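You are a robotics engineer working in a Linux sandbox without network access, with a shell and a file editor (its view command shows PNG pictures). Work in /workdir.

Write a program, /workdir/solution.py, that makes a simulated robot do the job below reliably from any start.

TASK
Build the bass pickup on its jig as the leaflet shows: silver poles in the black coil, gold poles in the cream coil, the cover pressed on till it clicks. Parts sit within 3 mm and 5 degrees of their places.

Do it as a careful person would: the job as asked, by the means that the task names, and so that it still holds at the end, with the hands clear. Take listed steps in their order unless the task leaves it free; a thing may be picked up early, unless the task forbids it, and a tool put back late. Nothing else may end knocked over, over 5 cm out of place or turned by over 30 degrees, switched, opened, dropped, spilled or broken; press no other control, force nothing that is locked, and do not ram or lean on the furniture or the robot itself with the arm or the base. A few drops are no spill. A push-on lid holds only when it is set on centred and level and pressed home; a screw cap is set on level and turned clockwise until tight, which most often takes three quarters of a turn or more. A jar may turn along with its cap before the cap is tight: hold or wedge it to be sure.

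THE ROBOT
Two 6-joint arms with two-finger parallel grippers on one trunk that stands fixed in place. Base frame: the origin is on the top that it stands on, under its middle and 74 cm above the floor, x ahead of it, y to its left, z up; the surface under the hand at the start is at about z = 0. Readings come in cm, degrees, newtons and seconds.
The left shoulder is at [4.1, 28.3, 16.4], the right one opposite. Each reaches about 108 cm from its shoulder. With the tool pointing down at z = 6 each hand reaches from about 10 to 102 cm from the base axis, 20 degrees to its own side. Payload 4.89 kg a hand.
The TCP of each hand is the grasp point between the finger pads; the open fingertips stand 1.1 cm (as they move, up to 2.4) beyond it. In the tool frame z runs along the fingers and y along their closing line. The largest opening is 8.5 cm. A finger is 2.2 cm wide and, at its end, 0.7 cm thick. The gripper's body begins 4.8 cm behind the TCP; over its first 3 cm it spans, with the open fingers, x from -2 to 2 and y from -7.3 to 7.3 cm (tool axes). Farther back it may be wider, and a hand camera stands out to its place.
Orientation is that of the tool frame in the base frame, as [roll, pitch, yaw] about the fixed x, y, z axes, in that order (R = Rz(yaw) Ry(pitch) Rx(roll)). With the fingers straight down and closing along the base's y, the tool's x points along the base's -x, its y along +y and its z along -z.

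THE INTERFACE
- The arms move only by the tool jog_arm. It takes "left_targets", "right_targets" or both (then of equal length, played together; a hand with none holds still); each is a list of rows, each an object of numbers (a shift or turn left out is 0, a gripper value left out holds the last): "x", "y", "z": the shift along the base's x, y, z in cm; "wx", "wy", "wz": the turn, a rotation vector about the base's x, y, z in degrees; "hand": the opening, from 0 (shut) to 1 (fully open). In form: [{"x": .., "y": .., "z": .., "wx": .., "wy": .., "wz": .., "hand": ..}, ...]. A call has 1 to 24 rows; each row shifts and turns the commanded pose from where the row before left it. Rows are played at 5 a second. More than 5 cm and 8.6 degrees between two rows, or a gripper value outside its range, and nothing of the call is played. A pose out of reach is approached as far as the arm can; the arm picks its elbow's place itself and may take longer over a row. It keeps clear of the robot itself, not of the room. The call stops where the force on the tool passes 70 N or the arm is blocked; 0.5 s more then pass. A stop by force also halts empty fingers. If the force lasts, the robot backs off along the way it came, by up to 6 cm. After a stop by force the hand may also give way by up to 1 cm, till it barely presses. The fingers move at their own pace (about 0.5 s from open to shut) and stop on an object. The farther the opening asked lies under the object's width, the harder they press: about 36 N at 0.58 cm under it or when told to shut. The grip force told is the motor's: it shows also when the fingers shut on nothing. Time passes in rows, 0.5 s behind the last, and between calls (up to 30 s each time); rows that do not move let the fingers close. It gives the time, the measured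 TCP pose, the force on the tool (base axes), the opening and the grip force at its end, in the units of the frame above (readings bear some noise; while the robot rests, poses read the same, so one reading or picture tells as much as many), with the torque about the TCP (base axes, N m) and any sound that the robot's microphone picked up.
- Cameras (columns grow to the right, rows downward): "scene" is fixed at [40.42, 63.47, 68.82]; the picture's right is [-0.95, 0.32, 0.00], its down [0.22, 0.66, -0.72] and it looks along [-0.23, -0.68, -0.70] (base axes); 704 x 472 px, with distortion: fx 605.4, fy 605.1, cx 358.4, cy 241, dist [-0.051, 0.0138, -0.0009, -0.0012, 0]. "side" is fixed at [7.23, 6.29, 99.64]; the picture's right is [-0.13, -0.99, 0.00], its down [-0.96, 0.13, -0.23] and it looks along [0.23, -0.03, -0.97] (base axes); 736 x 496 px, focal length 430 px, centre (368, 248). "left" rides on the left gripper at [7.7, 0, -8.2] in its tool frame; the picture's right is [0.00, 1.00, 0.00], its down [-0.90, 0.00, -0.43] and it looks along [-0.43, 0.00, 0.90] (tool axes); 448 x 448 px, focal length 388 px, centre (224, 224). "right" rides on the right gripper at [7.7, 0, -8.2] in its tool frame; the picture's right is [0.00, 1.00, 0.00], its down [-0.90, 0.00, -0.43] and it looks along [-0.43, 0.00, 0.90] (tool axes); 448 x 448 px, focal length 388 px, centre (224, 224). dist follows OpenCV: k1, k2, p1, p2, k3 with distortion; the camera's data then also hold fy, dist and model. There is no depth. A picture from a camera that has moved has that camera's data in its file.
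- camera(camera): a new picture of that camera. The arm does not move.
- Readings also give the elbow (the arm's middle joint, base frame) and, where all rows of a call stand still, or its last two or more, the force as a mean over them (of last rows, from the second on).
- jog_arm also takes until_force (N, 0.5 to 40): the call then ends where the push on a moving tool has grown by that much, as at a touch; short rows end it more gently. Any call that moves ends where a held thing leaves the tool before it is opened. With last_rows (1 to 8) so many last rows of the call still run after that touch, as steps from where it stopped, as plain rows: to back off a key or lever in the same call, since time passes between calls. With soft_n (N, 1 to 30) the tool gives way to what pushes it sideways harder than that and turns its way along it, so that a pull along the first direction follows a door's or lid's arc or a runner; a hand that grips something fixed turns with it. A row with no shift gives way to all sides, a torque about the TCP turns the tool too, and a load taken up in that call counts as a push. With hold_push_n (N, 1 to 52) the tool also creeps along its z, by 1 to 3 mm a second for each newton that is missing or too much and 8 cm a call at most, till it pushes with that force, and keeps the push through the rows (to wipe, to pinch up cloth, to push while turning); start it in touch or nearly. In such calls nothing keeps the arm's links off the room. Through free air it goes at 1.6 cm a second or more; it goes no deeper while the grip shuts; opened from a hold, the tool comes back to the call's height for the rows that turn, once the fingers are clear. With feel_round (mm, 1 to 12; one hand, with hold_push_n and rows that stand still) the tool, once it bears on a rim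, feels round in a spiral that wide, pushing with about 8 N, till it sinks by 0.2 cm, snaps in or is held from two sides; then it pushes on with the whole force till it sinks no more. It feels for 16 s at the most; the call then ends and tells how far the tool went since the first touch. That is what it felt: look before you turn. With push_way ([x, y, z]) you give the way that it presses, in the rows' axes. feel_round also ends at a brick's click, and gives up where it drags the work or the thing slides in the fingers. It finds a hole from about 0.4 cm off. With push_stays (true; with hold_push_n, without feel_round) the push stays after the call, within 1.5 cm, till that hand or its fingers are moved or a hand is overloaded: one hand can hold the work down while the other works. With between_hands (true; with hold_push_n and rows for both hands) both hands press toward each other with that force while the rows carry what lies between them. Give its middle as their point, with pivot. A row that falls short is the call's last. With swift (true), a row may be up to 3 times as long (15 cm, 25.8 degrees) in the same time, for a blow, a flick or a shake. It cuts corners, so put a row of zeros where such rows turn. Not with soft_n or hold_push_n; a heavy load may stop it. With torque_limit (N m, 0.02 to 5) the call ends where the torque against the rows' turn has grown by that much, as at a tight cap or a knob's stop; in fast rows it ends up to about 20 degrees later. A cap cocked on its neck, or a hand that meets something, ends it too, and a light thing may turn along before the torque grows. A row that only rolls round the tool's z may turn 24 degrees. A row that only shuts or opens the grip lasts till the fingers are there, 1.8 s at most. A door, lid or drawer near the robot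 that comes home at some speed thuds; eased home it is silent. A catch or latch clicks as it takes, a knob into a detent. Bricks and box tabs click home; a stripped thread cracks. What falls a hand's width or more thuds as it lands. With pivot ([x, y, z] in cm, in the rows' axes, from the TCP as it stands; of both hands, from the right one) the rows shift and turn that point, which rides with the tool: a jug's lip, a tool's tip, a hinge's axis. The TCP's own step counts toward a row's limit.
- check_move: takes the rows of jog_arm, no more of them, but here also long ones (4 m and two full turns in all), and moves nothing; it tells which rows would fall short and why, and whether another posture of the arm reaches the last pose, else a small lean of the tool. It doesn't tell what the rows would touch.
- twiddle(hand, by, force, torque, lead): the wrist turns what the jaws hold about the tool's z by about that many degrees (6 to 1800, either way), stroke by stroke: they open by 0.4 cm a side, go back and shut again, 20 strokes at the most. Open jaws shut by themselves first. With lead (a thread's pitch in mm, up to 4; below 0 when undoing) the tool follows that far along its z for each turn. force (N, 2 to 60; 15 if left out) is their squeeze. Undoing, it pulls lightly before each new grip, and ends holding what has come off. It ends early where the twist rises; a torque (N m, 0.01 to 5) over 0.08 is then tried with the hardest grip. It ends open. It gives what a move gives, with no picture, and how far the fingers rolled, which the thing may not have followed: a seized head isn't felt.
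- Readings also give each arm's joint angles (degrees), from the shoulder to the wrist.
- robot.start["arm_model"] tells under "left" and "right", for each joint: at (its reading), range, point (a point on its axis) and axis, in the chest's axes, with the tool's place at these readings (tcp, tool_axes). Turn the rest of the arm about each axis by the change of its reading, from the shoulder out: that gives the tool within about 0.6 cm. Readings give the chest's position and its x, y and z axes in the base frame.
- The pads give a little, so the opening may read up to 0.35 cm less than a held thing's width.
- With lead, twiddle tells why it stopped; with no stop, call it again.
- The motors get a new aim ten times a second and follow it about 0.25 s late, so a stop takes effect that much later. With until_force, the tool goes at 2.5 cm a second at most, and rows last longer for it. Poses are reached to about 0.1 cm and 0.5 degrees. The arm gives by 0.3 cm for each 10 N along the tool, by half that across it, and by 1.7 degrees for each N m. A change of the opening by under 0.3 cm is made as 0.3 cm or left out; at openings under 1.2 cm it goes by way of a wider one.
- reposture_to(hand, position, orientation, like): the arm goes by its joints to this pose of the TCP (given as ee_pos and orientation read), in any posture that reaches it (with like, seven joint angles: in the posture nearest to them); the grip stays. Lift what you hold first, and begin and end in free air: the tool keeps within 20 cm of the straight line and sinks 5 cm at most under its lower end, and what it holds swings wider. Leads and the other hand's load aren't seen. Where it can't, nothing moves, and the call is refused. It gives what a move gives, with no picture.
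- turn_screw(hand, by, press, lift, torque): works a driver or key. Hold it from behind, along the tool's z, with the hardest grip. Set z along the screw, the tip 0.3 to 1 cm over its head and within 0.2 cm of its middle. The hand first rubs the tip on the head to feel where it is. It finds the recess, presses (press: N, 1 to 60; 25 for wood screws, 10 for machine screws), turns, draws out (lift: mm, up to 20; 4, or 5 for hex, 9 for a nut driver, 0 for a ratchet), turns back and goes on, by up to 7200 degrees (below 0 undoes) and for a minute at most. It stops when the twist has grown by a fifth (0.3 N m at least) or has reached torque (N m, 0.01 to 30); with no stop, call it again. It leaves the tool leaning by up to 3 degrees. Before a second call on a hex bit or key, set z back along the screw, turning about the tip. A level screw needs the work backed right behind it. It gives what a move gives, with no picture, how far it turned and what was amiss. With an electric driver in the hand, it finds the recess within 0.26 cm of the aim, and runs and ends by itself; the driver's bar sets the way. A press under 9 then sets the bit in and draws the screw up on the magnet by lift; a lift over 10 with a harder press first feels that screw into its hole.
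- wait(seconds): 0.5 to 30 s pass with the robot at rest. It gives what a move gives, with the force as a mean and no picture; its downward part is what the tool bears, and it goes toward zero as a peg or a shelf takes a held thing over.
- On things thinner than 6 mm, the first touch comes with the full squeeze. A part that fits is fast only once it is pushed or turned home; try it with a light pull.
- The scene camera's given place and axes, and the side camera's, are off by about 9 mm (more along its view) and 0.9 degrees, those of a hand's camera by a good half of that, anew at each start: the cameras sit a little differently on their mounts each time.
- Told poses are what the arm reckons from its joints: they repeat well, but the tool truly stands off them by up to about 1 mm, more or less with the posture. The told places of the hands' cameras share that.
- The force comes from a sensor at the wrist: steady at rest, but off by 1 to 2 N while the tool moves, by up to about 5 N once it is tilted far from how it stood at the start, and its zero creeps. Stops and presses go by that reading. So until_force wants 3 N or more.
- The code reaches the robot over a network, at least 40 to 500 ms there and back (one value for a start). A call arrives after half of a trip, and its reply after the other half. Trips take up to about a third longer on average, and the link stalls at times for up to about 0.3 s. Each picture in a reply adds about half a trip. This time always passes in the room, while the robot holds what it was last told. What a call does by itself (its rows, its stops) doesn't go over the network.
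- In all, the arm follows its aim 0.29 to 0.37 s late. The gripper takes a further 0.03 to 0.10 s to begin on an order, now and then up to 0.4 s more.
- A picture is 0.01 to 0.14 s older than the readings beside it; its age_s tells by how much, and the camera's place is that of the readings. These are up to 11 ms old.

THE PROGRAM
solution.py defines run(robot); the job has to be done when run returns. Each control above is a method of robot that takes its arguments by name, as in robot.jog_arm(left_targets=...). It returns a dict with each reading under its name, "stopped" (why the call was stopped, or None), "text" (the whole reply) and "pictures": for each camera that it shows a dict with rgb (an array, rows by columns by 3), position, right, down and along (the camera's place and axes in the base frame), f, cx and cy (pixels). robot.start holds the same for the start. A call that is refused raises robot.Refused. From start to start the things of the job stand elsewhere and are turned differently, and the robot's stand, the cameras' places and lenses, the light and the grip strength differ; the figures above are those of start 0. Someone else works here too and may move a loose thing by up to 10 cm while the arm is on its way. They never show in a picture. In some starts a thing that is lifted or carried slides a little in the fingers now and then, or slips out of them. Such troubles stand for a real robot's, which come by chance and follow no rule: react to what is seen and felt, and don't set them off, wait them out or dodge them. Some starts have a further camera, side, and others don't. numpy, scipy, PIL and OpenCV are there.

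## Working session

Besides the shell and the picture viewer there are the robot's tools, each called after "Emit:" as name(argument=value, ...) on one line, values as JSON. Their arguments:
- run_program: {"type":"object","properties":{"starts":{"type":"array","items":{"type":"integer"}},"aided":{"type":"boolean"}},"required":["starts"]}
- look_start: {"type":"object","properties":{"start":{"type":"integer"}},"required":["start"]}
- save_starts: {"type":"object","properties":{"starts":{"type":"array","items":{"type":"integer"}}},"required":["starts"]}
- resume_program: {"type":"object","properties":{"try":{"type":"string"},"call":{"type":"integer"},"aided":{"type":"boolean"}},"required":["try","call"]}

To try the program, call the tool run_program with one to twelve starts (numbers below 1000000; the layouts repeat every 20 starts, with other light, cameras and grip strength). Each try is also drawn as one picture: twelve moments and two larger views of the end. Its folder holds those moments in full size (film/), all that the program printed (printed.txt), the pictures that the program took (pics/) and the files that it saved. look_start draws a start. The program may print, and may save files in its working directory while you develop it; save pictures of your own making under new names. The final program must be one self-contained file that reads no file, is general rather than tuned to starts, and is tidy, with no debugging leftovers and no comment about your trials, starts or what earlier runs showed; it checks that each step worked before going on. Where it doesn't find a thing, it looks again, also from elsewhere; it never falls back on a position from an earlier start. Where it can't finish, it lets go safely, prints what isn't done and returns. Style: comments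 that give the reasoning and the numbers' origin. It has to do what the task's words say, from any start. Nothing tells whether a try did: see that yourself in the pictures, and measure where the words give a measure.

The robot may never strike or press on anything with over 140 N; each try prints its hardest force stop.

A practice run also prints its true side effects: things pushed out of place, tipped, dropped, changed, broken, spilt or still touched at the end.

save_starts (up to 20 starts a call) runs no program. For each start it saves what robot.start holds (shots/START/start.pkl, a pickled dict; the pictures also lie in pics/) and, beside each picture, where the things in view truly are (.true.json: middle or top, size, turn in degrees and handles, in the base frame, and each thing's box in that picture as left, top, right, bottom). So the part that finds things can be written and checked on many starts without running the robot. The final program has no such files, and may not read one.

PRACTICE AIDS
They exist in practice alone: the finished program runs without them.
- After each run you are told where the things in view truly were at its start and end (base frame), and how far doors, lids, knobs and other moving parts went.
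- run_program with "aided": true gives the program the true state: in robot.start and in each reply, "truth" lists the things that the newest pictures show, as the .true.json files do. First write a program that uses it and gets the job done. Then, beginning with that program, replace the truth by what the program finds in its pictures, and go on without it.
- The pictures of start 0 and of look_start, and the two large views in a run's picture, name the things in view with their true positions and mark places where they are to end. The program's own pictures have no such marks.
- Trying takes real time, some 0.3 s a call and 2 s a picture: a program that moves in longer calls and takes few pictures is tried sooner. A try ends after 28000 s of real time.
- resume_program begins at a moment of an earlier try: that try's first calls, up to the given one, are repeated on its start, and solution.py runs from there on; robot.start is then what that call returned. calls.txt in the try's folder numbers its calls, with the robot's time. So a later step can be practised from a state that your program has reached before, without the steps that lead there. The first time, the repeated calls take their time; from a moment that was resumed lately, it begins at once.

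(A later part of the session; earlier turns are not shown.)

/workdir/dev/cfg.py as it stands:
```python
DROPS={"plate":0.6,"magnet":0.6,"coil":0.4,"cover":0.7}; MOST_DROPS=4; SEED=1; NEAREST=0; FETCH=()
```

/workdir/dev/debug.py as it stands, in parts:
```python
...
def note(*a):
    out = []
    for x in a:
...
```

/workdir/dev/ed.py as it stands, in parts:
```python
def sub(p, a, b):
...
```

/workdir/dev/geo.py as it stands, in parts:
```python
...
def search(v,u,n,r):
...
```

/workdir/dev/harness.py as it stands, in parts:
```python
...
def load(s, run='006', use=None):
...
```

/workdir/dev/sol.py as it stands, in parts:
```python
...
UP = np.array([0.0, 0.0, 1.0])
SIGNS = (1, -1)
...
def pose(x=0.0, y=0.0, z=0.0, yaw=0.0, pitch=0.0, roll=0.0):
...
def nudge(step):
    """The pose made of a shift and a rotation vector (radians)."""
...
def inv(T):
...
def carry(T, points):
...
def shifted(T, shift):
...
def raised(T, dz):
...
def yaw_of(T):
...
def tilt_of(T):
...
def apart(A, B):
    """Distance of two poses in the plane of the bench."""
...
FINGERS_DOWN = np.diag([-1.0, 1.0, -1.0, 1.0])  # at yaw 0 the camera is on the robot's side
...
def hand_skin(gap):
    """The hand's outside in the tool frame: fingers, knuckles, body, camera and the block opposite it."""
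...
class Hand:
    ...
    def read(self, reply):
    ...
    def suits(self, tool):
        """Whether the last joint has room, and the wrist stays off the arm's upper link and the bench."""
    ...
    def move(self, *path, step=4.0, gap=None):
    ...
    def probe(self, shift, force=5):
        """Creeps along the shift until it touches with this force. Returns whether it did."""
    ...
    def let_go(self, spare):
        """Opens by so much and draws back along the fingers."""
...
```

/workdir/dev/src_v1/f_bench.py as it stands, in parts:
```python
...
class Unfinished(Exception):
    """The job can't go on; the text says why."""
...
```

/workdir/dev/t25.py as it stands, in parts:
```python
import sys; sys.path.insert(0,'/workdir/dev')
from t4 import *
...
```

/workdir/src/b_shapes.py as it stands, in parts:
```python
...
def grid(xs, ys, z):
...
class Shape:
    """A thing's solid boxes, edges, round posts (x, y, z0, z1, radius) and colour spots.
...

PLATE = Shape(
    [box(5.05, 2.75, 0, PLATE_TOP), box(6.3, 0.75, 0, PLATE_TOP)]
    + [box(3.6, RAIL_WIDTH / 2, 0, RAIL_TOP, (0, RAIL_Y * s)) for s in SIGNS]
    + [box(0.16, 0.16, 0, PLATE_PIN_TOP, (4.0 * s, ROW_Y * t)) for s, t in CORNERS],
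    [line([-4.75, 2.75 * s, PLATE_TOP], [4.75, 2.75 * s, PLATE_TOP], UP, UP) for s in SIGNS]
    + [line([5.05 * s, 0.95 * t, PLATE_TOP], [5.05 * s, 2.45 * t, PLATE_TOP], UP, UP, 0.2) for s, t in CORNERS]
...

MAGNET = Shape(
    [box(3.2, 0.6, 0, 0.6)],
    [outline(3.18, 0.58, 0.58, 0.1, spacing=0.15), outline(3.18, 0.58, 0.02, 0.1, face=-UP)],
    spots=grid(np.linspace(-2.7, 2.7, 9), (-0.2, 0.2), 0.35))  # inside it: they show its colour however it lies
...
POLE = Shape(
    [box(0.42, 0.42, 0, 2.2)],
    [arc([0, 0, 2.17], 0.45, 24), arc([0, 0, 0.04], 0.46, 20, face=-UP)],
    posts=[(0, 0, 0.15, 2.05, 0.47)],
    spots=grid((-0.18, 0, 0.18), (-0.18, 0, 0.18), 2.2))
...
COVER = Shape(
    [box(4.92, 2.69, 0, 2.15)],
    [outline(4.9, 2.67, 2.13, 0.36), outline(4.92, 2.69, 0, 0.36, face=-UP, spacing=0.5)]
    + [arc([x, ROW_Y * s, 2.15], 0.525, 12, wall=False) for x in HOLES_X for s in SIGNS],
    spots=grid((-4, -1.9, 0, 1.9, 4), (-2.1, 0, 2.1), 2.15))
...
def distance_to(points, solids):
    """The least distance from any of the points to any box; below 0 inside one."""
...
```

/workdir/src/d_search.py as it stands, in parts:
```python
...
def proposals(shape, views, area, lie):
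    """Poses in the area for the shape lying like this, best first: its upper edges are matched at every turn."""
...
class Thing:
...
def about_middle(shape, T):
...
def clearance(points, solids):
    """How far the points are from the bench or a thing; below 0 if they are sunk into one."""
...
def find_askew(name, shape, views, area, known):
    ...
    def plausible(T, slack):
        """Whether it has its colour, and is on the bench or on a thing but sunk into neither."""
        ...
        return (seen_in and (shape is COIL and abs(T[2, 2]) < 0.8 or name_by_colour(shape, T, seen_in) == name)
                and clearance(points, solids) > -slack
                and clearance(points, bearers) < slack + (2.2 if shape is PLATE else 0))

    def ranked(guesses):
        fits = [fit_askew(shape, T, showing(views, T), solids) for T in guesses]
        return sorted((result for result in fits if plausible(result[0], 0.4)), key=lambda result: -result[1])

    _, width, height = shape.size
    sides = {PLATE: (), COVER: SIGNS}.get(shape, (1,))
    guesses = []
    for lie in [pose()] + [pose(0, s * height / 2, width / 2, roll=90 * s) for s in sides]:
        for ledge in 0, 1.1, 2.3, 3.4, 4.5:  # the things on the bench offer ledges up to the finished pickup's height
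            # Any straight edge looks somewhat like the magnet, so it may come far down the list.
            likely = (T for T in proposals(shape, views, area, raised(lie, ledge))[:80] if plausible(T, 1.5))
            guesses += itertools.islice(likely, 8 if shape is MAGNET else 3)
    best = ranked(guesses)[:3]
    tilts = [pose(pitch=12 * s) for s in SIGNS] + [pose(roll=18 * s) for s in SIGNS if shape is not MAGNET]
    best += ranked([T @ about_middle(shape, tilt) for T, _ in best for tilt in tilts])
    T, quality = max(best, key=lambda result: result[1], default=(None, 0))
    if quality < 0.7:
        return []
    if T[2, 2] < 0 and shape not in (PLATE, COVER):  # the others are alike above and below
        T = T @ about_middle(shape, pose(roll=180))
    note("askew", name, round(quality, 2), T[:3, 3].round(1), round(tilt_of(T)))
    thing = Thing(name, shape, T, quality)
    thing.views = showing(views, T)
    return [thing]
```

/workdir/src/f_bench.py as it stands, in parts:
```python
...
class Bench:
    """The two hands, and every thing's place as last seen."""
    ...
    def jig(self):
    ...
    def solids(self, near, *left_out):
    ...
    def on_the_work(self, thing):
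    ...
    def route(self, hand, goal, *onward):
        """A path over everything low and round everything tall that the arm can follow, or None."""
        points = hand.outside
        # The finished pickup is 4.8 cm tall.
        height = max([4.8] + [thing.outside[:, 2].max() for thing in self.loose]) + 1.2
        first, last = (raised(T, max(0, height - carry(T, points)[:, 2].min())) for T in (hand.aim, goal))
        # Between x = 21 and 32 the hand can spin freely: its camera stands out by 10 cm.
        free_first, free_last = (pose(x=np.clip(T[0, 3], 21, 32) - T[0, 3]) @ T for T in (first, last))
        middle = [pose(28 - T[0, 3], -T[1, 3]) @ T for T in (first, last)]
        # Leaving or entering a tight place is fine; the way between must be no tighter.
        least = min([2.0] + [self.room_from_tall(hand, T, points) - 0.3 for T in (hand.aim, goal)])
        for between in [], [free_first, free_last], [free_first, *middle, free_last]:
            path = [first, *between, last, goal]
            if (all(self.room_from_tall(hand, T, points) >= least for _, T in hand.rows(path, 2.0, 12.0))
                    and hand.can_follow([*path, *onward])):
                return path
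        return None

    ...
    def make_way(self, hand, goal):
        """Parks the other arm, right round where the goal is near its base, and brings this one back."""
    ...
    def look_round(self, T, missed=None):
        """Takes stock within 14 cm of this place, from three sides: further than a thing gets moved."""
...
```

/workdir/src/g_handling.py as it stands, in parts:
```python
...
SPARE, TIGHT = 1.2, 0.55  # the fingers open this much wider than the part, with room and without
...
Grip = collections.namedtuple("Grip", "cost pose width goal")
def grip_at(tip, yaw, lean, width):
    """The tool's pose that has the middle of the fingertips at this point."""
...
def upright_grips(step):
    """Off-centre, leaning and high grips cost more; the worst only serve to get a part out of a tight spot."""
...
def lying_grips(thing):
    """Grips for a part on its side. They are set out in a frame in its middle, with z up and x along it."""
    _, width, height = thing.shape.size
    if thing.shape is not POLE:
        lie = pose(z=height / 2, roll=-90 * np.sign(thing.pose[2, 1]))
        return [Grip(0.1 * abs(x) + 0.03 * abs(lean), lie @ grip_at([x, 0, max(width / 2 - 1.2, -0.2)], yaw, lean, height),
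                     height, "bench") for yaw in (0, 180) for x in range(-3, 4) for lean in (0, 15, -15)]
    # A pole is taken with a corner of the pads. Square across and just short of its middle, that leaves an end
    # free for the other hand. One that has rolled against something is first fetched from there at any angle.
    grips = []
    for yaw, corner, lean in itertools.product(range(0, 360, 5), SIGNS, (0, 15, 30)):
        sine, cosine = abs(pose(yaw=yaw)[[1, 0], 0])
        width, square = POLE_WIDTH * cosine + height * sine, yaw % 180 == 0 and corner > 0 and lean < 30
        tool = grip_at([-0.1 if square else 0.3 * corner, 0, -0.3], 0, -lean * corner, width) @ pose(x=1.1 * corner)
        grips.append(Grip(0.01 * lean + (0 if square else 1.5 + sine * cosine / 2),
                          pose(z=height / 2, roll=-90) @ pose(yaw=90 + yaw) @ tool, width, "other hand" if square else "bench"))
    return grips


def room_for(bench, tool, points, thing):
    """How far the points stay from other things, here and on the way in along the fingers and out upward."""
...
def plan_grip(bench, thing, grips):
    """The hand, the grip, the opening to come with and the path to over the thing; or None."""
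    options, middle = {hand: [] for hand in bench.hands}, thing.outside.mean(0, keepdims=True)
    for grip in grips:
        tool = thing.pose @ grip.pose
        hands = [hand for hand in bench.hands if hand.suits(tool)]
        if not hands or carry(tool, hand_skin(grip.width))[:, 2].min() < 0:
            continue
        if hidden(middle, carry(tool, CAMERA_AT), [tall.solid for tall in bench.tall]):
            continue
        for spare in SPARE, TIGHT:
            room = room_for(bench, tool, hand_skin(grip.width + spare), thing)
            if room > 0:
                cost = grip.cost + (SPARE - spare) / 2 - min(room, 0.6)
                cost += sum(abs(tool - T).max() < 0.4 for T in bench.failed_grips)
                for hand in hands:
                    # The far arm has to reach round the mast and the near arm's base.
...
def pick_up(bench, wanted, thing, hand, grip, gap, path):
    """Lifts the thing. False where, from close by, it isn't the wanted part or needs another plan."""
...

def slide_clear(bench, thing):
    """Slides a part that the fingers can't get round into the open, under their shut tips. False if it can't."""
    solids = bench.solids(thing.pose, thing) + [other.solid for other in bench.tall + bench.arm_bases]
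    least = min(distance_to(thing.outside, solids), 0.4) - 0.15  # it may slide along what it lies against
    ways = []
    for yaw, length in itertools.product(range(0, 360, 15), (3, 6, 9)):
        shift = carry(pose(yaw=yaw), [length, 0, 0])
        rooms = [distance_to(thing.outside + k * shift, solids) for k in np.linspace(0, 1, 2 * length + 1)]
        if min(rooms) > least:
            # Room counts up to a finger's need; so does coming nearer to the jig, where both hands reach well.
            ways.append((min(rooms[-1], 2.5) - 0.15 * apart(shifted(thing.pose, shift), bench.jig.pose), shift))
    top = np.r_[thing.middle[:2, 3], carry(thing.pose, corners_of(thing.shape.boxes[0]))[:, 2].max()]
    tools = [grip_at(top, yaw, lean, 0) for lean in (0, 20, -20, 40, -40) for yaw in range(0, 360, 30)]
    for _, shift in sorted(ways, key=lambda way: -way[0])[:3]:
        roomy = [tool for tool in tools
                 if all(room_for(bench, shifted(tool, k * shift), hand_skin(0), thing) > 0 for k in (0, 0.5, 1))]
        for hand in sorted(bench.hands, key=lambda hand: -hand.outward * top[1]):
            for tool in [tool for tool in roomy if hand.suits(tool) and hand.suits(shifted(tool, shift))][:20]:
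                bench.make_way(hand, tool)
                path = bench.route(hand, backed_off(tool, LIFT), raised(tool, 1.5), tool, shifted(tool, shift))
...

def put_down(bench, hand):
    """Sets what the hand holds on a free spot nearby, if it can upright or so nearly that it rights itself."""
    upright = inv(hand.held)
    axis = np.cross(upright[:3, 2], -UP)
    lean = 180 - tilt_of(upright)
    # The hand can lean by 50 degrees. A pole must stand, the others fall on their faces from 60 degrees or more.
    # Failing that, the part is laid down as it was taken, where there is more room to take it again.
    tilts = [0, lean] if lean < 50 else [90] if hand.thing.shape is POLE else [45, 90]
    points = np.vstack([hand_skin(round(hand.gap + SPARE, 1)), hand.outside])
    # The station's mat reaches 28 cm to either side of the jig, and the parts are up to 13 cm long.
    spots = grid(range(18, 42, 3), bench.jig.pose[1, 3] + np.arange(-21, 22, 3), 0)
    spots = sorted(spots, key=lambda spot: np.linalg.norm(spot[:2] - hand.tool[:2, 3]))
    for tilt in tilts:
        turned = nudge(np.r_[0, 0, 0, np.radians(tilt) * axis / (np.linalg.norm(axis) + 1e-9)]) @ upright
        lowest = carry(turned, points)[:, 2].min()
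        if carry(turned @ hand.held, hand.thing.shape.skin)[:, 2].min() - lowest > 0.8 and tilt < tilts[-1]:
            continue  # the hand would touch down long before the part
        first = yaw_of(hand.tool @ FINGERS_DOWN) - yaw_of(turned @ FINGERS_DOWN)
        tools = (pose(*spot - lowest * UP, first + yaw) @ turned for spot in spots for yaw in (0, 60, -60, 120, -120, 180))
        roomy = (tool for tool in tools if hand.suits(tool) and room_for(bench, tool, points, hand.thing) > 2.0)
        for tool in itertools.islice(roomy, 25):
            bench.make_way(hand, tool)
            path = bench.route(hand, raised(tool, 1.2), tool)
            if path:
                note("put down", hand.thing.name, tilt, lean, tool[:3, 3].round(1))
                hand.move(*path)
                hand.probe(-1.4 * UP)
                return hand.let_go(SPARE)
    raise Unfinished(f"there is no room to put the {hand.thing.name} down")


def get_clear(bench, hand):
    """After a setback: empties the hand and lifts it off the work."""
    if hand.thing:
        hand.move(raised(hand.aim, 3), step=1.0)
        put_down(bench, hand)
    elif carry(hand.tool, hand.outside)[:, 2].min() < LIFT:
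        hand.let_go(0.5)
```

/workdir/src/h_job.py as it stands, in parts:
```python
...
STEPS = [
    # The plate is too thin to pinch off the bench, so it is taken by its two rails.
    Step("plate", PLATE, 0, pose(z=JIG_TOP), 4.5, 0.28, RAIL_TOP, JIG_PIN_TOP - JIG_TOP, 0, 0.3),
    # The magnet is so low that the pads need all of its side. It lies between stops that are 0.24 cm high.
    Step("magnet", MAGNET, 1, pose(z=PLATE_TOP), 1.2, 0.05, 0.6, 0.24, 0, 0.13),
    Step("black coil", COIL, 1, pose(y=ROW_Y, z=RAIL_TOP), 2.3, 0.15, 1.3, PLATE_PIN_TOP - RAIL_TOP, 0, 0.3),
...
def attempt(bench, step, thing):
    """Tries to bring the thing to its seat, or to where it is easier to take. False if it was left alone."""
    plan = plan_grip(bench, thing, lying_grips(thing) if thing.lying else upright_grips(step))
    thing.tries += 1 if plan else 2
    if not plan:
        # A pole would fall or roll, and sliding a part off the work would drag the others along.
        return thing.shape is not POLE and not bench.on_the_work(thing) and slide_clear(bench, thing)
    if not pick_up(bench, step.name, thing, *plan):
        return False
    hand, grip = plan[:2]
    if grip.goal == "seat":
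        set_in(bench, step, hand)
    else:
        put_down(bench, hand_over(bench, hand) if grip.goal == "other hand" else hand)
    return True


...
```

```bash
cd /workdir; sed -n '/===== cover/,$p' runs/025_start1/notes.txt | cut -c1-210 | head -20; echo; sed -n '/===== plate/,$p' runs/025_start7/notes.txt | cut -c1-210 | head; grep -c CHECK runs/025_start7/moves.txt; grep CHECK runs/025_start7/moves.txt | tail -3 | cut -c1-300; echo;  sed -n '/===== magnet/,$p' runs/025_start10/notes.txt | grep -v "stock\|jig\|base" | cut -c1-170 | head -44; grep -h "^#2[01] " runs/025*/notes.txt | grep "gap\|put down"
```

```text
#88 ===== cover
#88 plan right cover [13.2 -7.2  0. ] tilt 0 cost -0.58 lean 0 1.2 seat 5.38
#89 close cover cover 0.99 [-0.03 -0.00 -0.00 | 0.0 0.0 -0.1] [1.12 0.19 0.21]
#90 close cover cover 0.85 [-0.02 0.02 -0.00 | -0.0 -0.0 0.1] [0.94 0.13 0.15]
#90 gap 5.36 5.38
#90 DROP cover [27.7 -2.6  9.1]
#90 SETBACK the cover was dropped on purpose
#91 jig 0.94 [-0.05 0.03 -0.01 | 0.0 -0.0 0.1]
#91 base 0.44 [0.03 0.04 -0.00 | -0.0 -0.0 0.1]
#92 seated? cover False 0.41 [0.21 0.17 0.82] [-0.03 0.13 -0.37 | 2.6 3.7 -1.0]
#95 stock [('gold pole', [19.1, -4.5, 0.0], 0, 0.6)]
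#105 stock [('plate rest', [13.1, 19.9, 0.0], 0, 1.0), ('silver pole', [18.1, 0.9, 0.0], 0, 0.65)]
#115 stock [('plate rest', [13.1, 19.9, 0.0], 0, 0.98), ('gold pole', [21.4, -6.6, 0.0], 0, 0.64), ('silver pole', [21.5, -4.8, 0.0], 0, 0.63)]

#19 ===== plate
#19 plan left plate [10.2  7.1  0.2] tilt 1 cost 1.43 lean 1 1.2 bench 0.34
#20 close plate plate 0.96 [0.00 0.03 -0.06 | 0.6 -0.2 0.0] [1.47 1.2  0.5 ]
#21 close plate plate 0.92 [-0.01 0.00 0.01 | 0.4 0.0 -0.0] [0.81 0.62 0.2 ]
#21 gap 0.36 0.34
0

#32 ===== magnet
#32 plan left magnet [33.5 25.3  1. ] tilt 0 cost -0.19 lean 0 1.2 seat 1.2
#33 close magnet magnet 0.92 [-0.03 -0.01 -0.00 | 0.0 -0.0 -0.0] [0.58 0.58 0.64]
#34 close magnet magnet 0.9 [0.04 0.02 0.00 | 0.0 -0.0 0.2] [0.4  0.39 0.44]
#34 gap 1.21 1.2
#34 DROP magnet [31.9 17.9  9. ]
#34 SETBACK the magnet was dropped on purpose
#37 plan left magnet [32.5 16.5  0. ] tilt 0 cost 0.61 lean 0 1.2 bench 1.2
#38 close magnet magnet 1.0 [-0.01 0.02 -0.00 | 0.0 0.0 -0.1] [0.43 0.43 0.47]
#39 close magnet magnet 0.99 [-0.01 -0.03 -0.00 | -0.0 -0.0 0.0] [0.45 0.45 0.5 ]
#39 gap 1.21 1.2
#39 put down magnet 0 0.0 [40.5 22.6  2.5]
#42 plan left magnet [38.9 20.   0. ] tilt 0 cost -0.67 lean 0 1.2 seat 1.2
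#43 close magnet magnet 1.0 [-0.04 -0.01 -0.00 | 0.0 0.0 -0.1] [0.45 0.45 0.49]
#44 close magnet magnet 0.81 [0.02 -0.01 -0.00 | 0.0 -0.0 0.6] [0.34 0.33 0.37]
#44 gap 1.21 1.2
#44 DROP magnet [29.8  8.   8.4]
#44 SETBACK the magnet was dropped on purpose
#46 seated? magnet False 0.51 [0.07 0.1  0.12] [0.09 0.05 -0.06 | 2.3 0.6 -0.4]
#49 askew magnet 0.97 [28.5  8.6  2.7] 1
#49 plan left magnet [28.5  8.6  2.7] tilt 1 cost -0.15 lean 1 1.2 seat 1.2
#50 close magnet magnet 0.96 [0.01 0.00 0.00 | -0.4 0.4 -0.0] [0.42 0.41 0.46]
#51 close magnet magnet 0.92 [-0.00 -0.02 -0.03 | -0.6 0.1 -0.1] [0.29 0.28 0.31]
#51 gap 1.51 1.2
#51 SETBACK the fingers missed the magnet
#54 askew magnet 0.95 [28.5  8.6  2.7] 0
#54 plan left magnet [28.5  8.6  2.7] tilt 0 cost -0.13 lean 0 1.2 seat 1.2
#55 close magnet magnet 0.95 [0.01 0.00 -0.01 | -0.1 -0.2 0.0] [0.38 0.37 0.42]
#56 close magnet None 0.87 [0.00 0.00 -0.01 | 0.0 0.1 0.0] [0.21 0.21 0.24]
#56 gap 1.6 1.2
#56 SETBACK the fingers missed the magnet
#59 askew magnet 0.96 [28.5  8.6  2.7] 1
#59 plan left magnet [28.5  8.6  2.7] tilt 1 cost 0.11 lean 9 1.2 seat 1.2
#60 close magnet magnet 0.95 [-0.01 -0.01 -0.04 | 0.0 0.8 -0.1] [0.42 0.41 0.46]
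#61 close magnet magnet 0.86 [-0.01 -0.00 -0.02 | -0.0 -0.0 -0.0] [0.31 0.31 0.33]
#61 gap 1.51 1.2
#61 SETBACK the fingers missed the magnet
#64 askew magnet 0.94 [28.5  8.6  2.7] 1
#64 plan left magnet [28.5  8.6  2.7] tilt 1 cost 0.20 lean 10 1.2 seat 1.2
#65 close magnet magnet 0.94 [0.01 -0.00 -0.00 | -0.1 0.2 0.0] [0.39 0.39 0.44]
#66 close magnet magnet 0.88 [-0.00 -0.00 -0.03 | 0.1 0.3 -0.1] [0.25 0.25 0.28]
#66 gap 1.51 1.2
#66 SETBACK the fingers missed the magnet
#69 askew magnet 0.94 [28.5  8.6  2.6] 0
#21 gap 0.34 0.34
#21 put down plate 0 0.0 [29.1 19.   2.6]
#21 gap 0.36 0.34
#21 put down plate 0 9.999999999999972 [41.  -4.7  2.6]
#21 gap 0.36 0.34
#21 put down plate 0 0.0 [31.2 30.1  2.5]
#21 gap 0.36 0.34
#21 put down plate 0 9.999999999999972 [16.5 10.5  2.6]
#21 gap 0.36 0.34
#21 put down plate 0 0.0 [38.1 20.9  2.6]
#21 gap 0.36 0.34
```

```bash
cd /workdir && python3 - <<'E'
import pickle, numpy as np
from PIL import Image
a=pickle.load(open('runs/025_start1/shots.pkl','rb')); b=pickle.load(open('runs/025_start10/shots.pkl','rb'))
ims=[a[91],a[93],a[94],b[50],b[51],b[47]]
Image.fromarray(np.vstack([np.hstack([np.asarray(s['pic']['rgb'],np.uint8) for s in ims[:3]]),np.hstack([np.asarray(s['pic']['rgb'],np.uint8) for s in ims[3:]])])).save('view/a.png')
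E
```

```text
(no output)
```

View /workdir/view/a.png

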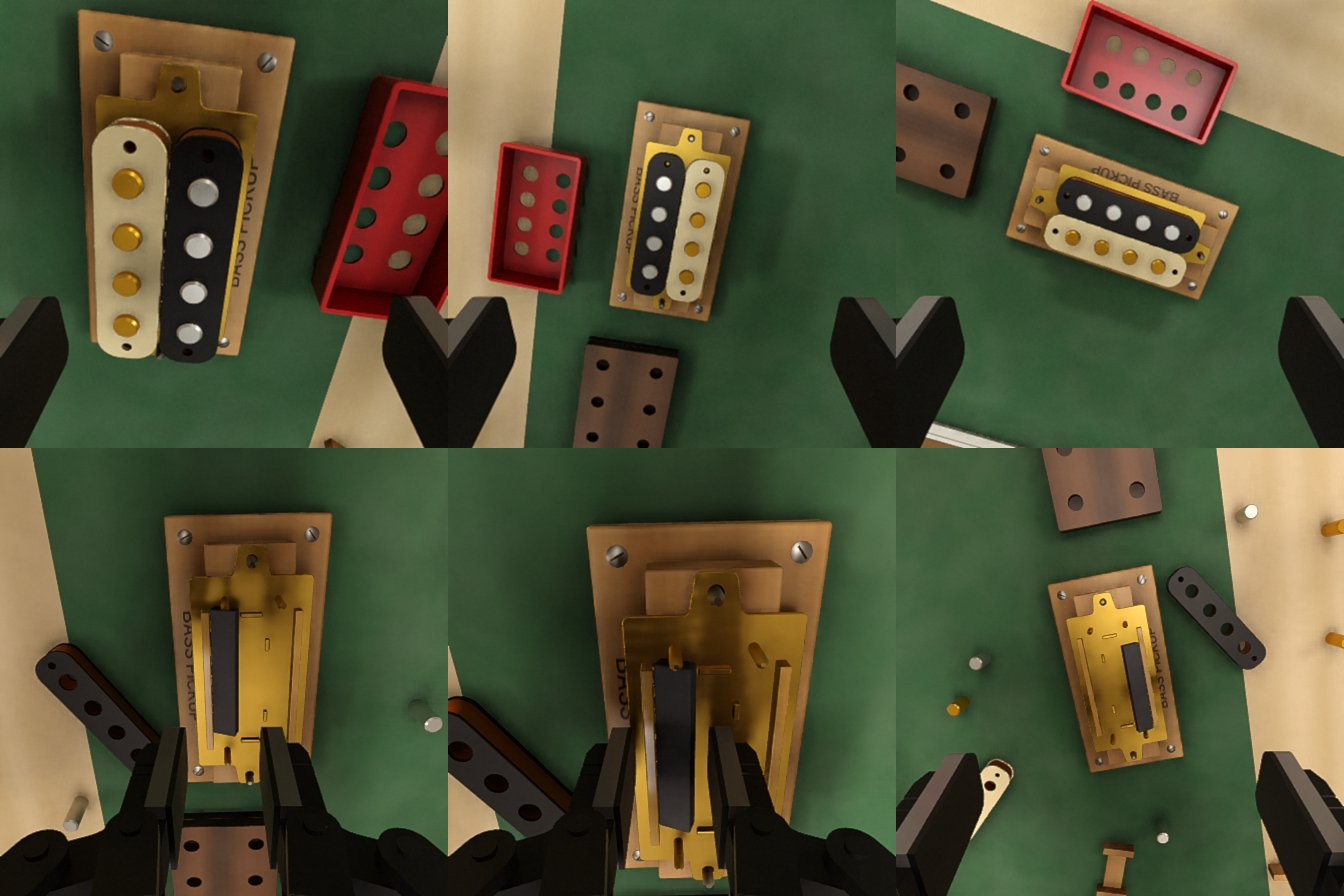

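```bash
cd /workdir && python3 - <<'E'
import glob,re,collections
carries=collections.Counter(); slips=collections.defaultdict(list)
for d in sorted(glob.glob('runs/0[12][0-9]_start*')):
    try: N=open(d+'/notes.txt').read().split('\n'); M=open(d+'/moves.txt').read().split('\n')
    except: continue
    cur=None
    sl=[i for i,l in enumerate(M) if ' SLIP ' in l]; k=0
    for l in N:
        if '=====' in l: cur=l.split()[-1]
        if re.match(r'#\d+ gap ',l): carries[cur]+=1
        if 'slipped out' in l and k<len(sl):
            i=sl[k]; k+=1
            prev=[m for m in M[:i] if ' at ' in m][-1]
            p=[float(x) for x in re.search(r'at \[(.*?)\]',prev).group(1).split()]
            q=[float(x) for x in re.search(r'SLIP \[(.*?)\]',M[i]).group(1).split()]
            slips[cur].append((round(((p[0]-q[0])**2+(p[1]-q[1])**2)**.5),round(p[2],1),round(q[2],1)))
for k in carries: print(k,carries[k],len(slips[k]),slips[k])
E
```

```text
plate 119 6 [(0, 3.6, 9.6), (8, 9.6, 9.1), (13, 8.6, 8.6), (0, 3.9, 8.5), (0, 4.0, 9.9), (6, 9.6, 9.1)]
magnet 145 4 [(3, 9.7, 9.6), (0, 8.6, 6.1), (0, 3.6, 9.7), (22, 9.7, 8.6)]
coil 199 8 [(13, 9.4, 9.3), (0, 3.8, 9.8), (0, 2.6, 8.6), (9, 9.3, 9.4), (13, 9.3, 9.4), (0, 2.6, 8.2), (0, 2.6, 7.8), (23, 9.3, 9.3)]
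pole 810 12 [(0, 3.9, 9.9), (18, 9.9, 9.9), (6, 9.9, 9.9), (4, 9.9, 10.0), (5, 9.9, 10.0), (17, 10.0, 9.9), (0, 2.6, 8.6), (7, 9.7, 9.7), (0, 3.8, 9.9), (9, 9.9, 9.8), (18, 9.9, 9.9), (15, 9.9, 9.9)]
cover 86 2 [(19, 9.0, 9.1), (26, 9.6, 9.6)]
```

```bash
cd /workdir && cp -r src dev/src_v6 && cat > /tmp/e.py <<'E'
import sys; sys.path.insert(0,'/workdir/dev')
from ed import sub
# --- the plate's outline shows from both sides
s=open('/workdir/src/b_shapes.py').read()
a=s.index('PLATE = Shape('); b=s.index('MAGNET = Shape(')
s=s[:a]+s[a:b].replace('UP, UP','UP, -UP')+s[b:]
open('/workdir/src/b_shapes.py','w').write(s)

sub('d_search.py','''    _, width, height = shape.size
    sides = {PLATE: (), COVER: SIGNS}.get(shape, (1,))
    guesses = []
    for lie in [pose()] + [pose(0, s * height / 2, width / 2, roll=90 * s) for s in sides]:
        for ledge in 0, 1.1, 2.3, 3.4, 4.5:  # the things on the bench offer ledges up to the finished pickup's height
            # Any straight edge looks somewhat like the magnet, so it may come far down the list.
            likely = (T for T in proposals(shape, views, area, raised(lie, ledge))[:80] if plausible(T, 1.5))
            guesses += itertools.islice(likely, 8 if shape is MAGNET else 3)
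    best = ranked(guesses)[:3]
    tilts = [pose(pitch=12 * s) for s in SIGNS] + [pose(roll=18 * s) for s in SIGNS if shape is not MAGNET]
    best += ranked([T @ about_middle(shape, tilt) for T, _ in best for tilt in tilts])
    T, quality = max(best, key=lambda result: result[1], default=(None, 0))
    if quality < 0.7:
        return []
    if T[2, 2] < 0 and shape not in (PLATE, COVER):  # the others are alike above and below
        T = T @ about_middle(shape, pose(roll=180))
''','''    def best_fit(lies):
        guesses = []
        # The things on the bench offer ledges up to the finished pickup's height.
        for lie, ledge in itertools.product(lies, (0, 1.1, 2.3, 3.4, 4.5)):
            # Any straight edge looks somewhat like the magnet, so it may come far down the list.
            likely = (T for T in proposals(shape, views, area, raised(lie, ledge))[:80] if plausible(T, 1.5))
            guesses += itertools.islice(likely, 8 if shape is MAGNET else 3)
        best = ranked(guesses)[:3]
        tilts = [pose(pitch=12 * s) for s in SIGNS] + [pose(roll=18 * s) for s in SIGNS if shape is not MAGNET]
        best += ranked([T @ about_middle(shape, tilt) for T, _ in best for tilt in tilts])
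        return max(best, key=lambda result: result[1], default=(None, 0))

    _, width, height = shape.size
    sides, overturned = {PLATE: (), COVER: SIGNS}.get(shape, (1,)), about_middle(shape, pose(roll=180))
    T, quality = best_fit([pose()] + [pose(0, s * height / 2, width / 2, roll=90 * s) for s in sides])
    if shape not in (PLATE, COVER):  # the others are alike above and below
        T = T @ overturned if quality and T[2, 2] < 0 else T
    elif quality < 0.7:
        # On its back it shows only its outline, which fits an upright one too: so that is tried last.
        T, quality = best_fit([overturned])
    if quality < 0.7:
        return []
''')

sub('g_handling.py','''    """Grips for a part on its side. They are set out in a frame in its middle, with z up and x along it."""
    _, width, height = thing.shape.size
''','''    """Grips for a part that has fallen over. They are set out in a frame in its middle, with z up and x along it."""
    _, width, height = thing.shape.size
    if tilt_of(thing.pose) > 135:
        # On its back, it is taken near an end with the hand leaning outward, so that it can be turned end over end.
        return [Grip(2 * (abs(lean) < 45), pose(z=height / 2, yaw=yaw, roll=180)
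                     @ grip_at([-2.5 * np.sign(lean), 0, 1.2 - height / 2], 0, lean, width), width, "bench")
                for yaw in (0, 180) for lean in (45, -45, 15, -15)]
''')

sub('g_handling.py','''        if not hands or carry(tool, hand_skin(grip.width))[:, 2].min() < 0:
            continue
''','''        if not hands or clearance(carry(tool, hand_skin(grip.width)), bench.solids(tool, thing)) < 0:
            continue
''')

sub('g_handling.py','''def slide_clear(bench, thing):''','''def slide_clear(bench, thing, grips):''')
sub('g_handling.py','''    ways = []
    for yaw, length in itertools.product(range(0, 360, 15), (3, 6, 9)):
        shift = carry(pose(yaw=yaw), [length, 0, 0])
        rooms = [distance_to(thing.outside + k * shift, solids) for k in np.linspace(0, 1, 2 * length + 1)]
        if min(rooms) > least:
            # Room counts up to a finger's need; so does coming nearer to the jig, where both hands reach well.
            ways.append((min(rooms[-1], 2.5) - 0.15 * apart(shifted(thing.pose, shift), bench.jig.pose), shift))
''','''    plain, ways = sorted(grips, key=lambda grip: grip.cost)[:2], []
    for yaw in range(0, 360, 15):
        for shift in carry(pose(yaw=yaw), grid(np.arange(0.6, 9.1, 0.6), [0], 0)):
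            if distance_to(thing.outside + shift, solids) < least:
                break
            # Room for a plain grip counts most; then coming nearer to the jig, where both hands reach well.
            T = shifted(thing.pose, shift)
            room = max(room_for(bench, T @ grip.pose, hand_skin(grip.width + TIGHT), thing) for grip in plain)
            ways.append((min(room, 1.5) - 0.05 * apart(T, bench.jig.pose), shift))
''')
sub('h_job.py','''    plan = plan_grip(bench, thing, lying_grips(thing) if thing.lying else upright_grips(step))
''','''    grips = lying_grips(thing) if thing.lying else upright_grips(step)
    plan = plan_grip(bench, thing, grips)
''')
sub('h_job.py','''        # A pole would fall or roll, and sliding a part off the work would drag the others along.
        return thing.shape is not POLE and not bench.on_the_work(thing) and slide_clear(bench, thing)''','''        return thing.shape is not POLE and slide_clear(bench, thing, grips)  # a pole would fall or roll''')

s=open('/workdir/src/g_handling.py').read()
a=s.index('def put_down('); b=s.index('def get_clear(')
s=s[:a]+'''def put_down(bench, hand):
    """Sets what the hand holds on a free spot nearby, if it can upright or so nearly that it rights itself."""
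    part, upright = hand.thing.shape.skin, inv(hand.held)
    axis = np.cross(upright[:3, 2], -UP)
    lean = 180 - tilt_of(upright)
    # The hand can lean by 50 degrees, and by 70 where it holds a part on end. A pole must stand; the others fall
    # on their faces from 45 degrees, and on end from 68. Failing that, the part is laid down as it was taken,
    # where there is more room to take it again.
    tilts = [0, lean] if lean < 50 else [90] if hand.thing.shape is POLE else [45, 90] if lean < 115 else [68, 180]
    # The station's mat reaches 28 cm to either side of the jig, and the parts are up to 13 cm long.
    spots = grid(range(18, 42, 3), bench.jig.pose[1, 3] + np.arange(-21, 22, 3), 0)
    spots = sorted(spots, key=lambda spot: np.linalg.norm(spot[:2] - hand.tool[:2, 3]))
    for tilt, room in itertools.product(tilts, (2.0, 1.0, 0.3)):
        turn = nudge(np.r_[0, 0, 0, np.radians(tilt) * axis / (np.linalg.norm(axis) + 1e-9)])
        turned, foot = turn @ upright, part[carry(turn, part)[:, 2].argmin()]
        points = np.vstack([hand_skin(round(hand.gap + SPARE, 1)), hand.outside])
        lowest = carry(turned, points)[:, 2].min()
        if carry(turn, foot)[2] - lowest > 0.8 and tilt < tilts[-1]:
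            continue  # the hand would touch down long before the part
        if tilt < 90:  # it needs room to fall into, too
            points = np.vstack([points, carry(inv(turned), part - foot + carry(turn, foot))])
        first = yaw_of(hand.tool @ FINGERS_DOWN) - yaw_of(turned @ FINGERS_DOWN)
        tools = (pose(*spot - lowest * UP, first + yaw) @ turned
                 for spot in spots for yaw in (0, 60, -60, 120, -120, 180))
        roomy = (tool for tool in tools if hand.suits(tool) and room_for(bench, tool, points, hand.thing) > room)
        for tool in itertools.islice(roomy, 25):
            bench.make_way(hand, tool)
            path = bench.route(hand, raised(tool, 1.2), tool)
            if path:
                note("put down", hand.thing.name, tilt, room, round(lean), tool[:3, 3].round(1))
                hand.move(*path)
                hand.probe(-1.4 * UP)
                return hand.let_go(SPARE)
    raise Unfinished(f"there is no room to put the {hand.thing.name} down")


'''+s[b:]
open('/workdir/src/g_handling.py','w').write(s)

sub('f_bench.py','''        # Between x = 21''','''        if hand.thing:  # a part that is turned on the way would dip below a slanting path
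            first[2, 3] = last[2, 3] = max(first[2, 3], last[2, 3])
        # Between x = 21''')
E
python3 /tmp/e.py; cat > dev/flip.py <<'E'

# turns these parts onto their backs before the job starts
_ready = Bench.get_ready
def _ready2(bench):
    _ready(bench)
    for name in FLIP:
        thing = [t for t in bench.loose if t.name == name][0]
        step = [s for s in STEPS if s.name == name][0]
        grips = [Grip(0, pose(yaw=yaw) @ grip_at([-2.3 * np.sign(lean), 0, (0.28 if name == "plate" else 0.4) + 0.78], 0, lean, step.width), step.width, "bench") for yaw in (0, 180) for lean in (45, -45)]
        plan = plan_grip(bench, thing, grips)
        if not plan or not pick_up(bench, name, thing, *plan):
            print("no flip", name); continue
        hand = plan[0]
        hand.held = hand.held @ about_middle(thing.shape, pose(roll=180))
        put_down(bench, hand)
        get_clear(bench, hand)
        note("FLIPPED", name)
        bench.look_round(thing.pose, step)
Bench.get_ready = _ready2
E
echo 'FLIP=["plate","cover"]' > dev/cfg.py; bash dev/build.sh dev/debug.py dev/cfg.py dev/flip.py
```

```text
(no output)
```

Emit:
run_program(starts=[1,11,5,8])

```text
start 1: the program ran to its end; ended at 153 s after 101 calls; force stops 0; side effects: none; picture: runs/026_start1/film.png
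truly, at the start (base frame, cm): base plate middle [20.4, 25.6, 0.8], turned -88.0 degrees; bar magnet middle [19.6, 15.2, 1.3], turned -126.0 degrees; black coil middle [44.7, 22.0, 0.7], turned -110.0 degrees; silver pole piece middle [19.7, 9.1, 1.1], turned -145.0 degrees; silver pole piece middle [29.9, 10.6, 1.1], turned 167.0 degrees; silver pole piece middle [21.7, -5.9, 1.1], turned 32.0 degrees; silver pole piece middle [37.1, -1.0, 1.1], turned -46.0 degrees; cream coil middle [43.9, -9.7, 0.7], turned -146.0 degrees; gold pole piece middle [36.1, -8.4, 1.1], turned 45.0 degrees; gold pole piece middle [20.7, -25.2, 1.1], turned -122.0 degrees; gold pole piece middle [42.1, -3.1, 1.1], turned -5.0 degrees; gold pole piece middle [39.3, 9.3, 1.1], turned -104.0 degrees; bass cover middle [13.2, -7.2, 1.1], turned -33.0 degrees; leaflet middle [61.1, 0.5, 13.3], turned -90.0 degrees; switch tip middle [39.3, 36.5, 1.6], turned -90.0 degrees; knurled nut middle [35.3, 36.5, 1.8], turned -90.0 degrees
truly, at the end (base frame, cm): base plate middle [29.4, 19.5, 0.8], turned 100.0 degrees; bar magnet middle [19.6, 15.2, 1.3], turned -126.0 degrees; black coil middle [44.7, 22.0, 0.7], turned -110.0 degrees; silver pole piece middle [19.7, 9.1, 1.1], turned -145.0 degrees; silver pole piece middle [29.9, 10.6, 1.1], turned 167.0 degrees; silver pole piece middle [21.7, -5.9, 1.1], turned 32.0 degrees; silver pole piece middle [37.1, -1.0, 1.1], turned -46.0 degrees; cream coil middle [43.9, -9.7, 0.7], turned -146.0 degrees; gold pole piece middle [36.1, -8.4, 1.1], turned 45.0 degrees; gold pole piece middle [20.7, -25.2, 1.1], turned -122.0 degrees; gold pole piece middle [42.1, -3.1, 1.1], turned -5.0 degrees; gold pole piece middle [39.3, 9.3, 1.1], turned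 -104.0 degrees; bass cover middle [13.2, -7.2, 1.1], turned -33.0 degrees; magnet rest middle [19.6, 15.2, 0.5], turned -126.0 degrees; knurled nut middle [31.3, 36.5, 1.8], turned -90.0 degrees; knurled nut middle [27.3, 36.5, 1.8], turned -90.0 degrees
Stopped: the right arm stopped: it fell short. Not done: plate, magnet, black coil, cream coil, silver pole, gold pole, cover.
The right hand isn't clear: the right arm stopped: it fell short.
pictures 22 cpu 38

start 11: the program ran to its end; ended at 246 s after 117 calls; force stops 0; side effects: none; picture: runs/026_start11/film.png
truly, at the start (base frame, cm): base plate middle [28.9, 21.4, 0.8], turned -44.0 degrees; bar magnet middle [32.1, 13.5, 1.3], turned -90.0 degrees; black coil middle [43.1, 25.4, 0.7], turned -56.0 degrees; silver pole piece middle [18.8, -17.1, 1.1], turned 87.0 degrees; silver pole piece middle [38.6, -1.5, 1.1], turned -64.0 degrees; silver pole piece middle [41.3, -5.3, 1.1], turned -12.0 degrees; silver pole piece middle [42.9, -2.4, 1.1], turned 17.0 degrees; cream coil middle [42.0, -13.1, 0.7], turned 171.0 degrees; gold pole piece middle [10.0, 8.4, 1.1], turned -168.0 degrees; gold pole piece middle [42.9, -19.5, 1.1], turned -2.0 degrees; gold pole piece middle [27.9, -31.0, 1.1], turned 84.0 degrees; gold pole piece middle [22.2, -21.4, 1.1], turned 82.0 degrees; bass cover middle [15.7, -7.7, 1.1], turned 159.0 degrees; leaflet middle [61.4, -9.3, 13.3], turned -95.0 degrees; magnet rest middle [32.1, 13.5, 0.5], turned -90.0 degrees; switch tip middle [39.3, 36.5, 1.6], turned -90.0 degrees
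truly, at the end (base frame, cm): base plate middle [39.7, 7.2, 0.8], turned 78.0 degrees; bar magnet middle [32.1, 13.5, 1.3], turned -90.0 degrees; black coil middle [43.1, 25.4, 0.7], turned -56.0 degrees; silver pole piece middle [18.8, -17.1, 1.1], turned 87.0 degrees; silver pole piece middle [38.6, -1.5, 1.1], turned -64.0 degrees; silver pole piece middle [41.3, -5.3, 1.1], turned -12.0 degrees; silver pole piece middle [42.9, -2.4, 1.1], turned 17.0 degrees; cream coil middle [42.0, -13.1, 0.7], turned 171.0 degrees; gold pole piece middle [10.0, 8.4, 1.1], turned -168.0 degrees; gold pole piece middle [42.9, -19.5, 1.1], turned -2.0 degrees; gold pole piece middle [27.9, -31.0, 1.1], turned 84.0 degrees; gold pole piece middle [22.2, -21.4, 1.1], turned 82.0 degrees; bass cover middle [15.8, -7.7, 1.1], turned 159.0 degrees; control knob middle [47.8, 45.3, 1.0], turned -90.0 degrees; pickup cover middle [39.3, 45.3, 0.9], turned -86.0 degrees; switch tip middle [39.3, 36.5, 1.6], turned -90.0 degrees
Stopped: the cover slipped out. Not done: plate, magnet, black coil, cream coil, silver pole, gold pole, cover.
pictures 27 cpu 50

start 5: the program ran to its end; ended at 875 s after 511 calls; force stops 0; side effects: none; picture: runs/026_start5/film.png
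truly, at the start (base frame, cm): base plate middle [35.2, 20.0, 0.8], turned -92.0 degrees; bar magnet middle [28.6, 19.7, 1.3], turned -119.0 degrees; black coil middle [8.3, 20.3, 0.7], turned 2.0 degrees; silver pole piece middle [29.7, -23.5, 1.1], turned 126.0 degrees; silver pole piece middle [30.2, -3.0, 1.1], turned -150.0 degrees; silver pole piece middle [12.0, 1.1, 1.1], turned -118.0 degrees; silver pole piece middle [41.5, 1.8, 1.1], turned 140.0 degrees; cream coil middle [36.2, 3.0, 0.7], turned -68.0 degrees; gold pole piece middle [36.4, 11.5, 1.1], turned 99.0 degrees; gold pole piece middle [38.9, -5.3, 1.1], turned -12.0 degrees; gold pole piece middle [32.8, -5.9, 1.1], turned 156.0 degrees; gold pole piece middle [8.0, -5.1, 1.1], turned 147.0 degrees; bass cover middle [38.3, -23.2, 1.1], turned 127.0 degrees; leaflet middle [56.2, -2.9, 13.3], turned -91.0 degrees; magnet rest middle [28.6, 19.7, 0.5], turned -119.0 degrees
truly, at the end (base frame, cm): base plate middle [24.8, 3.0, 3.2], turned -90.0 degrees; bar magnet middle [24.8, 3.1, 2.9], turned 89.0 degrees; black coil middle [23.6, 3.1, 3.9], turned 90.0 degrees; silver pole piece middle [23.6, 5.9, 3.7], turned -161.0 degrees; silver pole piece middle [23.6, 4.0, 3.7], turned -60.0 degrees; silver pole piece middle [23.6, 0.2, 3.7], turned -174.0 degrees; silver pole piece middle [23.6, 2.1, 3.7], turned 74.0 degrees; cream coil middle [26.0, 3.1, 3.9], turned -90.0 degrees; gold pole piece middle [26.0, 5.9, 3.7], turned 44.0 degrees; gold pole piece middle [26.0, 2.1, 3.7], turned 49.0 degrees; gold pole piece middle [26.0, 4.0, 3.7], turned -140.0 degrees; gold pole piece middle [26.0, 0.2, 3.7], turned 112.0 degrees; bass cover middle [24.8, 3.0, 3.7], turned -89.0 degrees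; knurled nut middle [30.3, 41.5, 1.8], turned -90.0 degrees; knurled nut middle [26.3, 41.5, 1.8], turned -90.0 degrees; peg board middle [28.3, 41.5, 1.0], turned -90.0 degrees
The pickup is built and its cover has clicked.
pictures 98 cpu 112

start 8: the program ran to its end; ended at 256 s after 121 calls; force stops 0; side effects: none; picture: runs/026_start8/film.png
truly, at the start (base frame, cm): base plate middle [43.4, 24.1, 0.8], turned -96.0 degrees; bar magnet middle [39.8, 15.6, 1.3], turned -126.0 degrees; black coil middle [13.3, 0.8, 0.7], turned 127.0 degrees; silver pole piece middle [38.8, 2.6, 1.1], turned 23.0 degrees; silver pole piece middle [35.8, 6.9, 1.1], turned 176.0 degrees; silver pole piece middle [14.8, -9.8, 1.1], turned -148.0 degrees; cream coil middle [37.1, -6.8, 0.7], turned -67.0 degrees; gold pole piece middle [38.9, -14.1, 1.1], turned -157.0 degrees; gold pole piece middle [47.7, -5.1, 1.1], turned 60.0 degrees; gold pole piece middle [20.4, -4.3, 1.1], turned -111.0 degrees; gold pole piece middle [21.2, 5.9, 1.1], turned 71.0 degrees; bass cover middle [25.8, -33.4, 1.1], turned 168.0 degrees; leaflet middle [61.7, -4.7, 13.3], turned -89.0 degrees; magnet rest middle [39.8, 15.6, 0.5], turned -126.0 degrees; plate rest middle [33.3, 20.2, 0.7], turned -126.0 degrees; switch tip middle [39.3, 36.5, 1.6], turned -90.0 degrees
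truly, at the end (base frame, cm): base plate middle [15.3, -14.2, 0.8], turned -129.0 degrees; bar magnet middle [39.8, 15.6, 1.3], turned -126.0 degrees; black coil middle [13.3, 0.8, 0.7], turned 127.0 degrees; silver pole piece middle [38.8, 2.6, 1.1], turned 23.0 degrees; silver pole piece middle [4.9, -14.1, 1.1], turned -11.0 degrees; silver pole piece middle [35.8, 6.9, 1.1], turned 176.0 degrees; silver pole piece middle [14.7, -9.7, 1.1], turned -135.0 degrees; cream coil middle [37.1, -6.8, 0.7], turned -67.0 degrees; gold pole piece middle [38.9, -14.1, 1.1], turned -157.0 degrees; gold pole piece middle [47.7, -5.1, 1.1], turned 60.0 degrees; gold pole piece middle [20.4, -4.3, 1.1], turned -111.0 degrees; gold pole piece middle [21.2, 5.9, 1.1], turned 71.0 degrees; bass cover middle [17.8, -28.3, 1.1], turned 176.0 degrees; control knob middle [47.8, 45.3, 1.0], turned -90.0 degrees; control knob middle [47.8, 50.9, 1.0], turned -90.0 degrees; pickup cover middle [39.3, 45.3, 0.9], turned -86.0 degrees
Stopped: the cover isn't where it was. Not done: plate, magnet, black coil, cream coil, silver pole, gold pole, cover.
pictures 26 cpu 57
```

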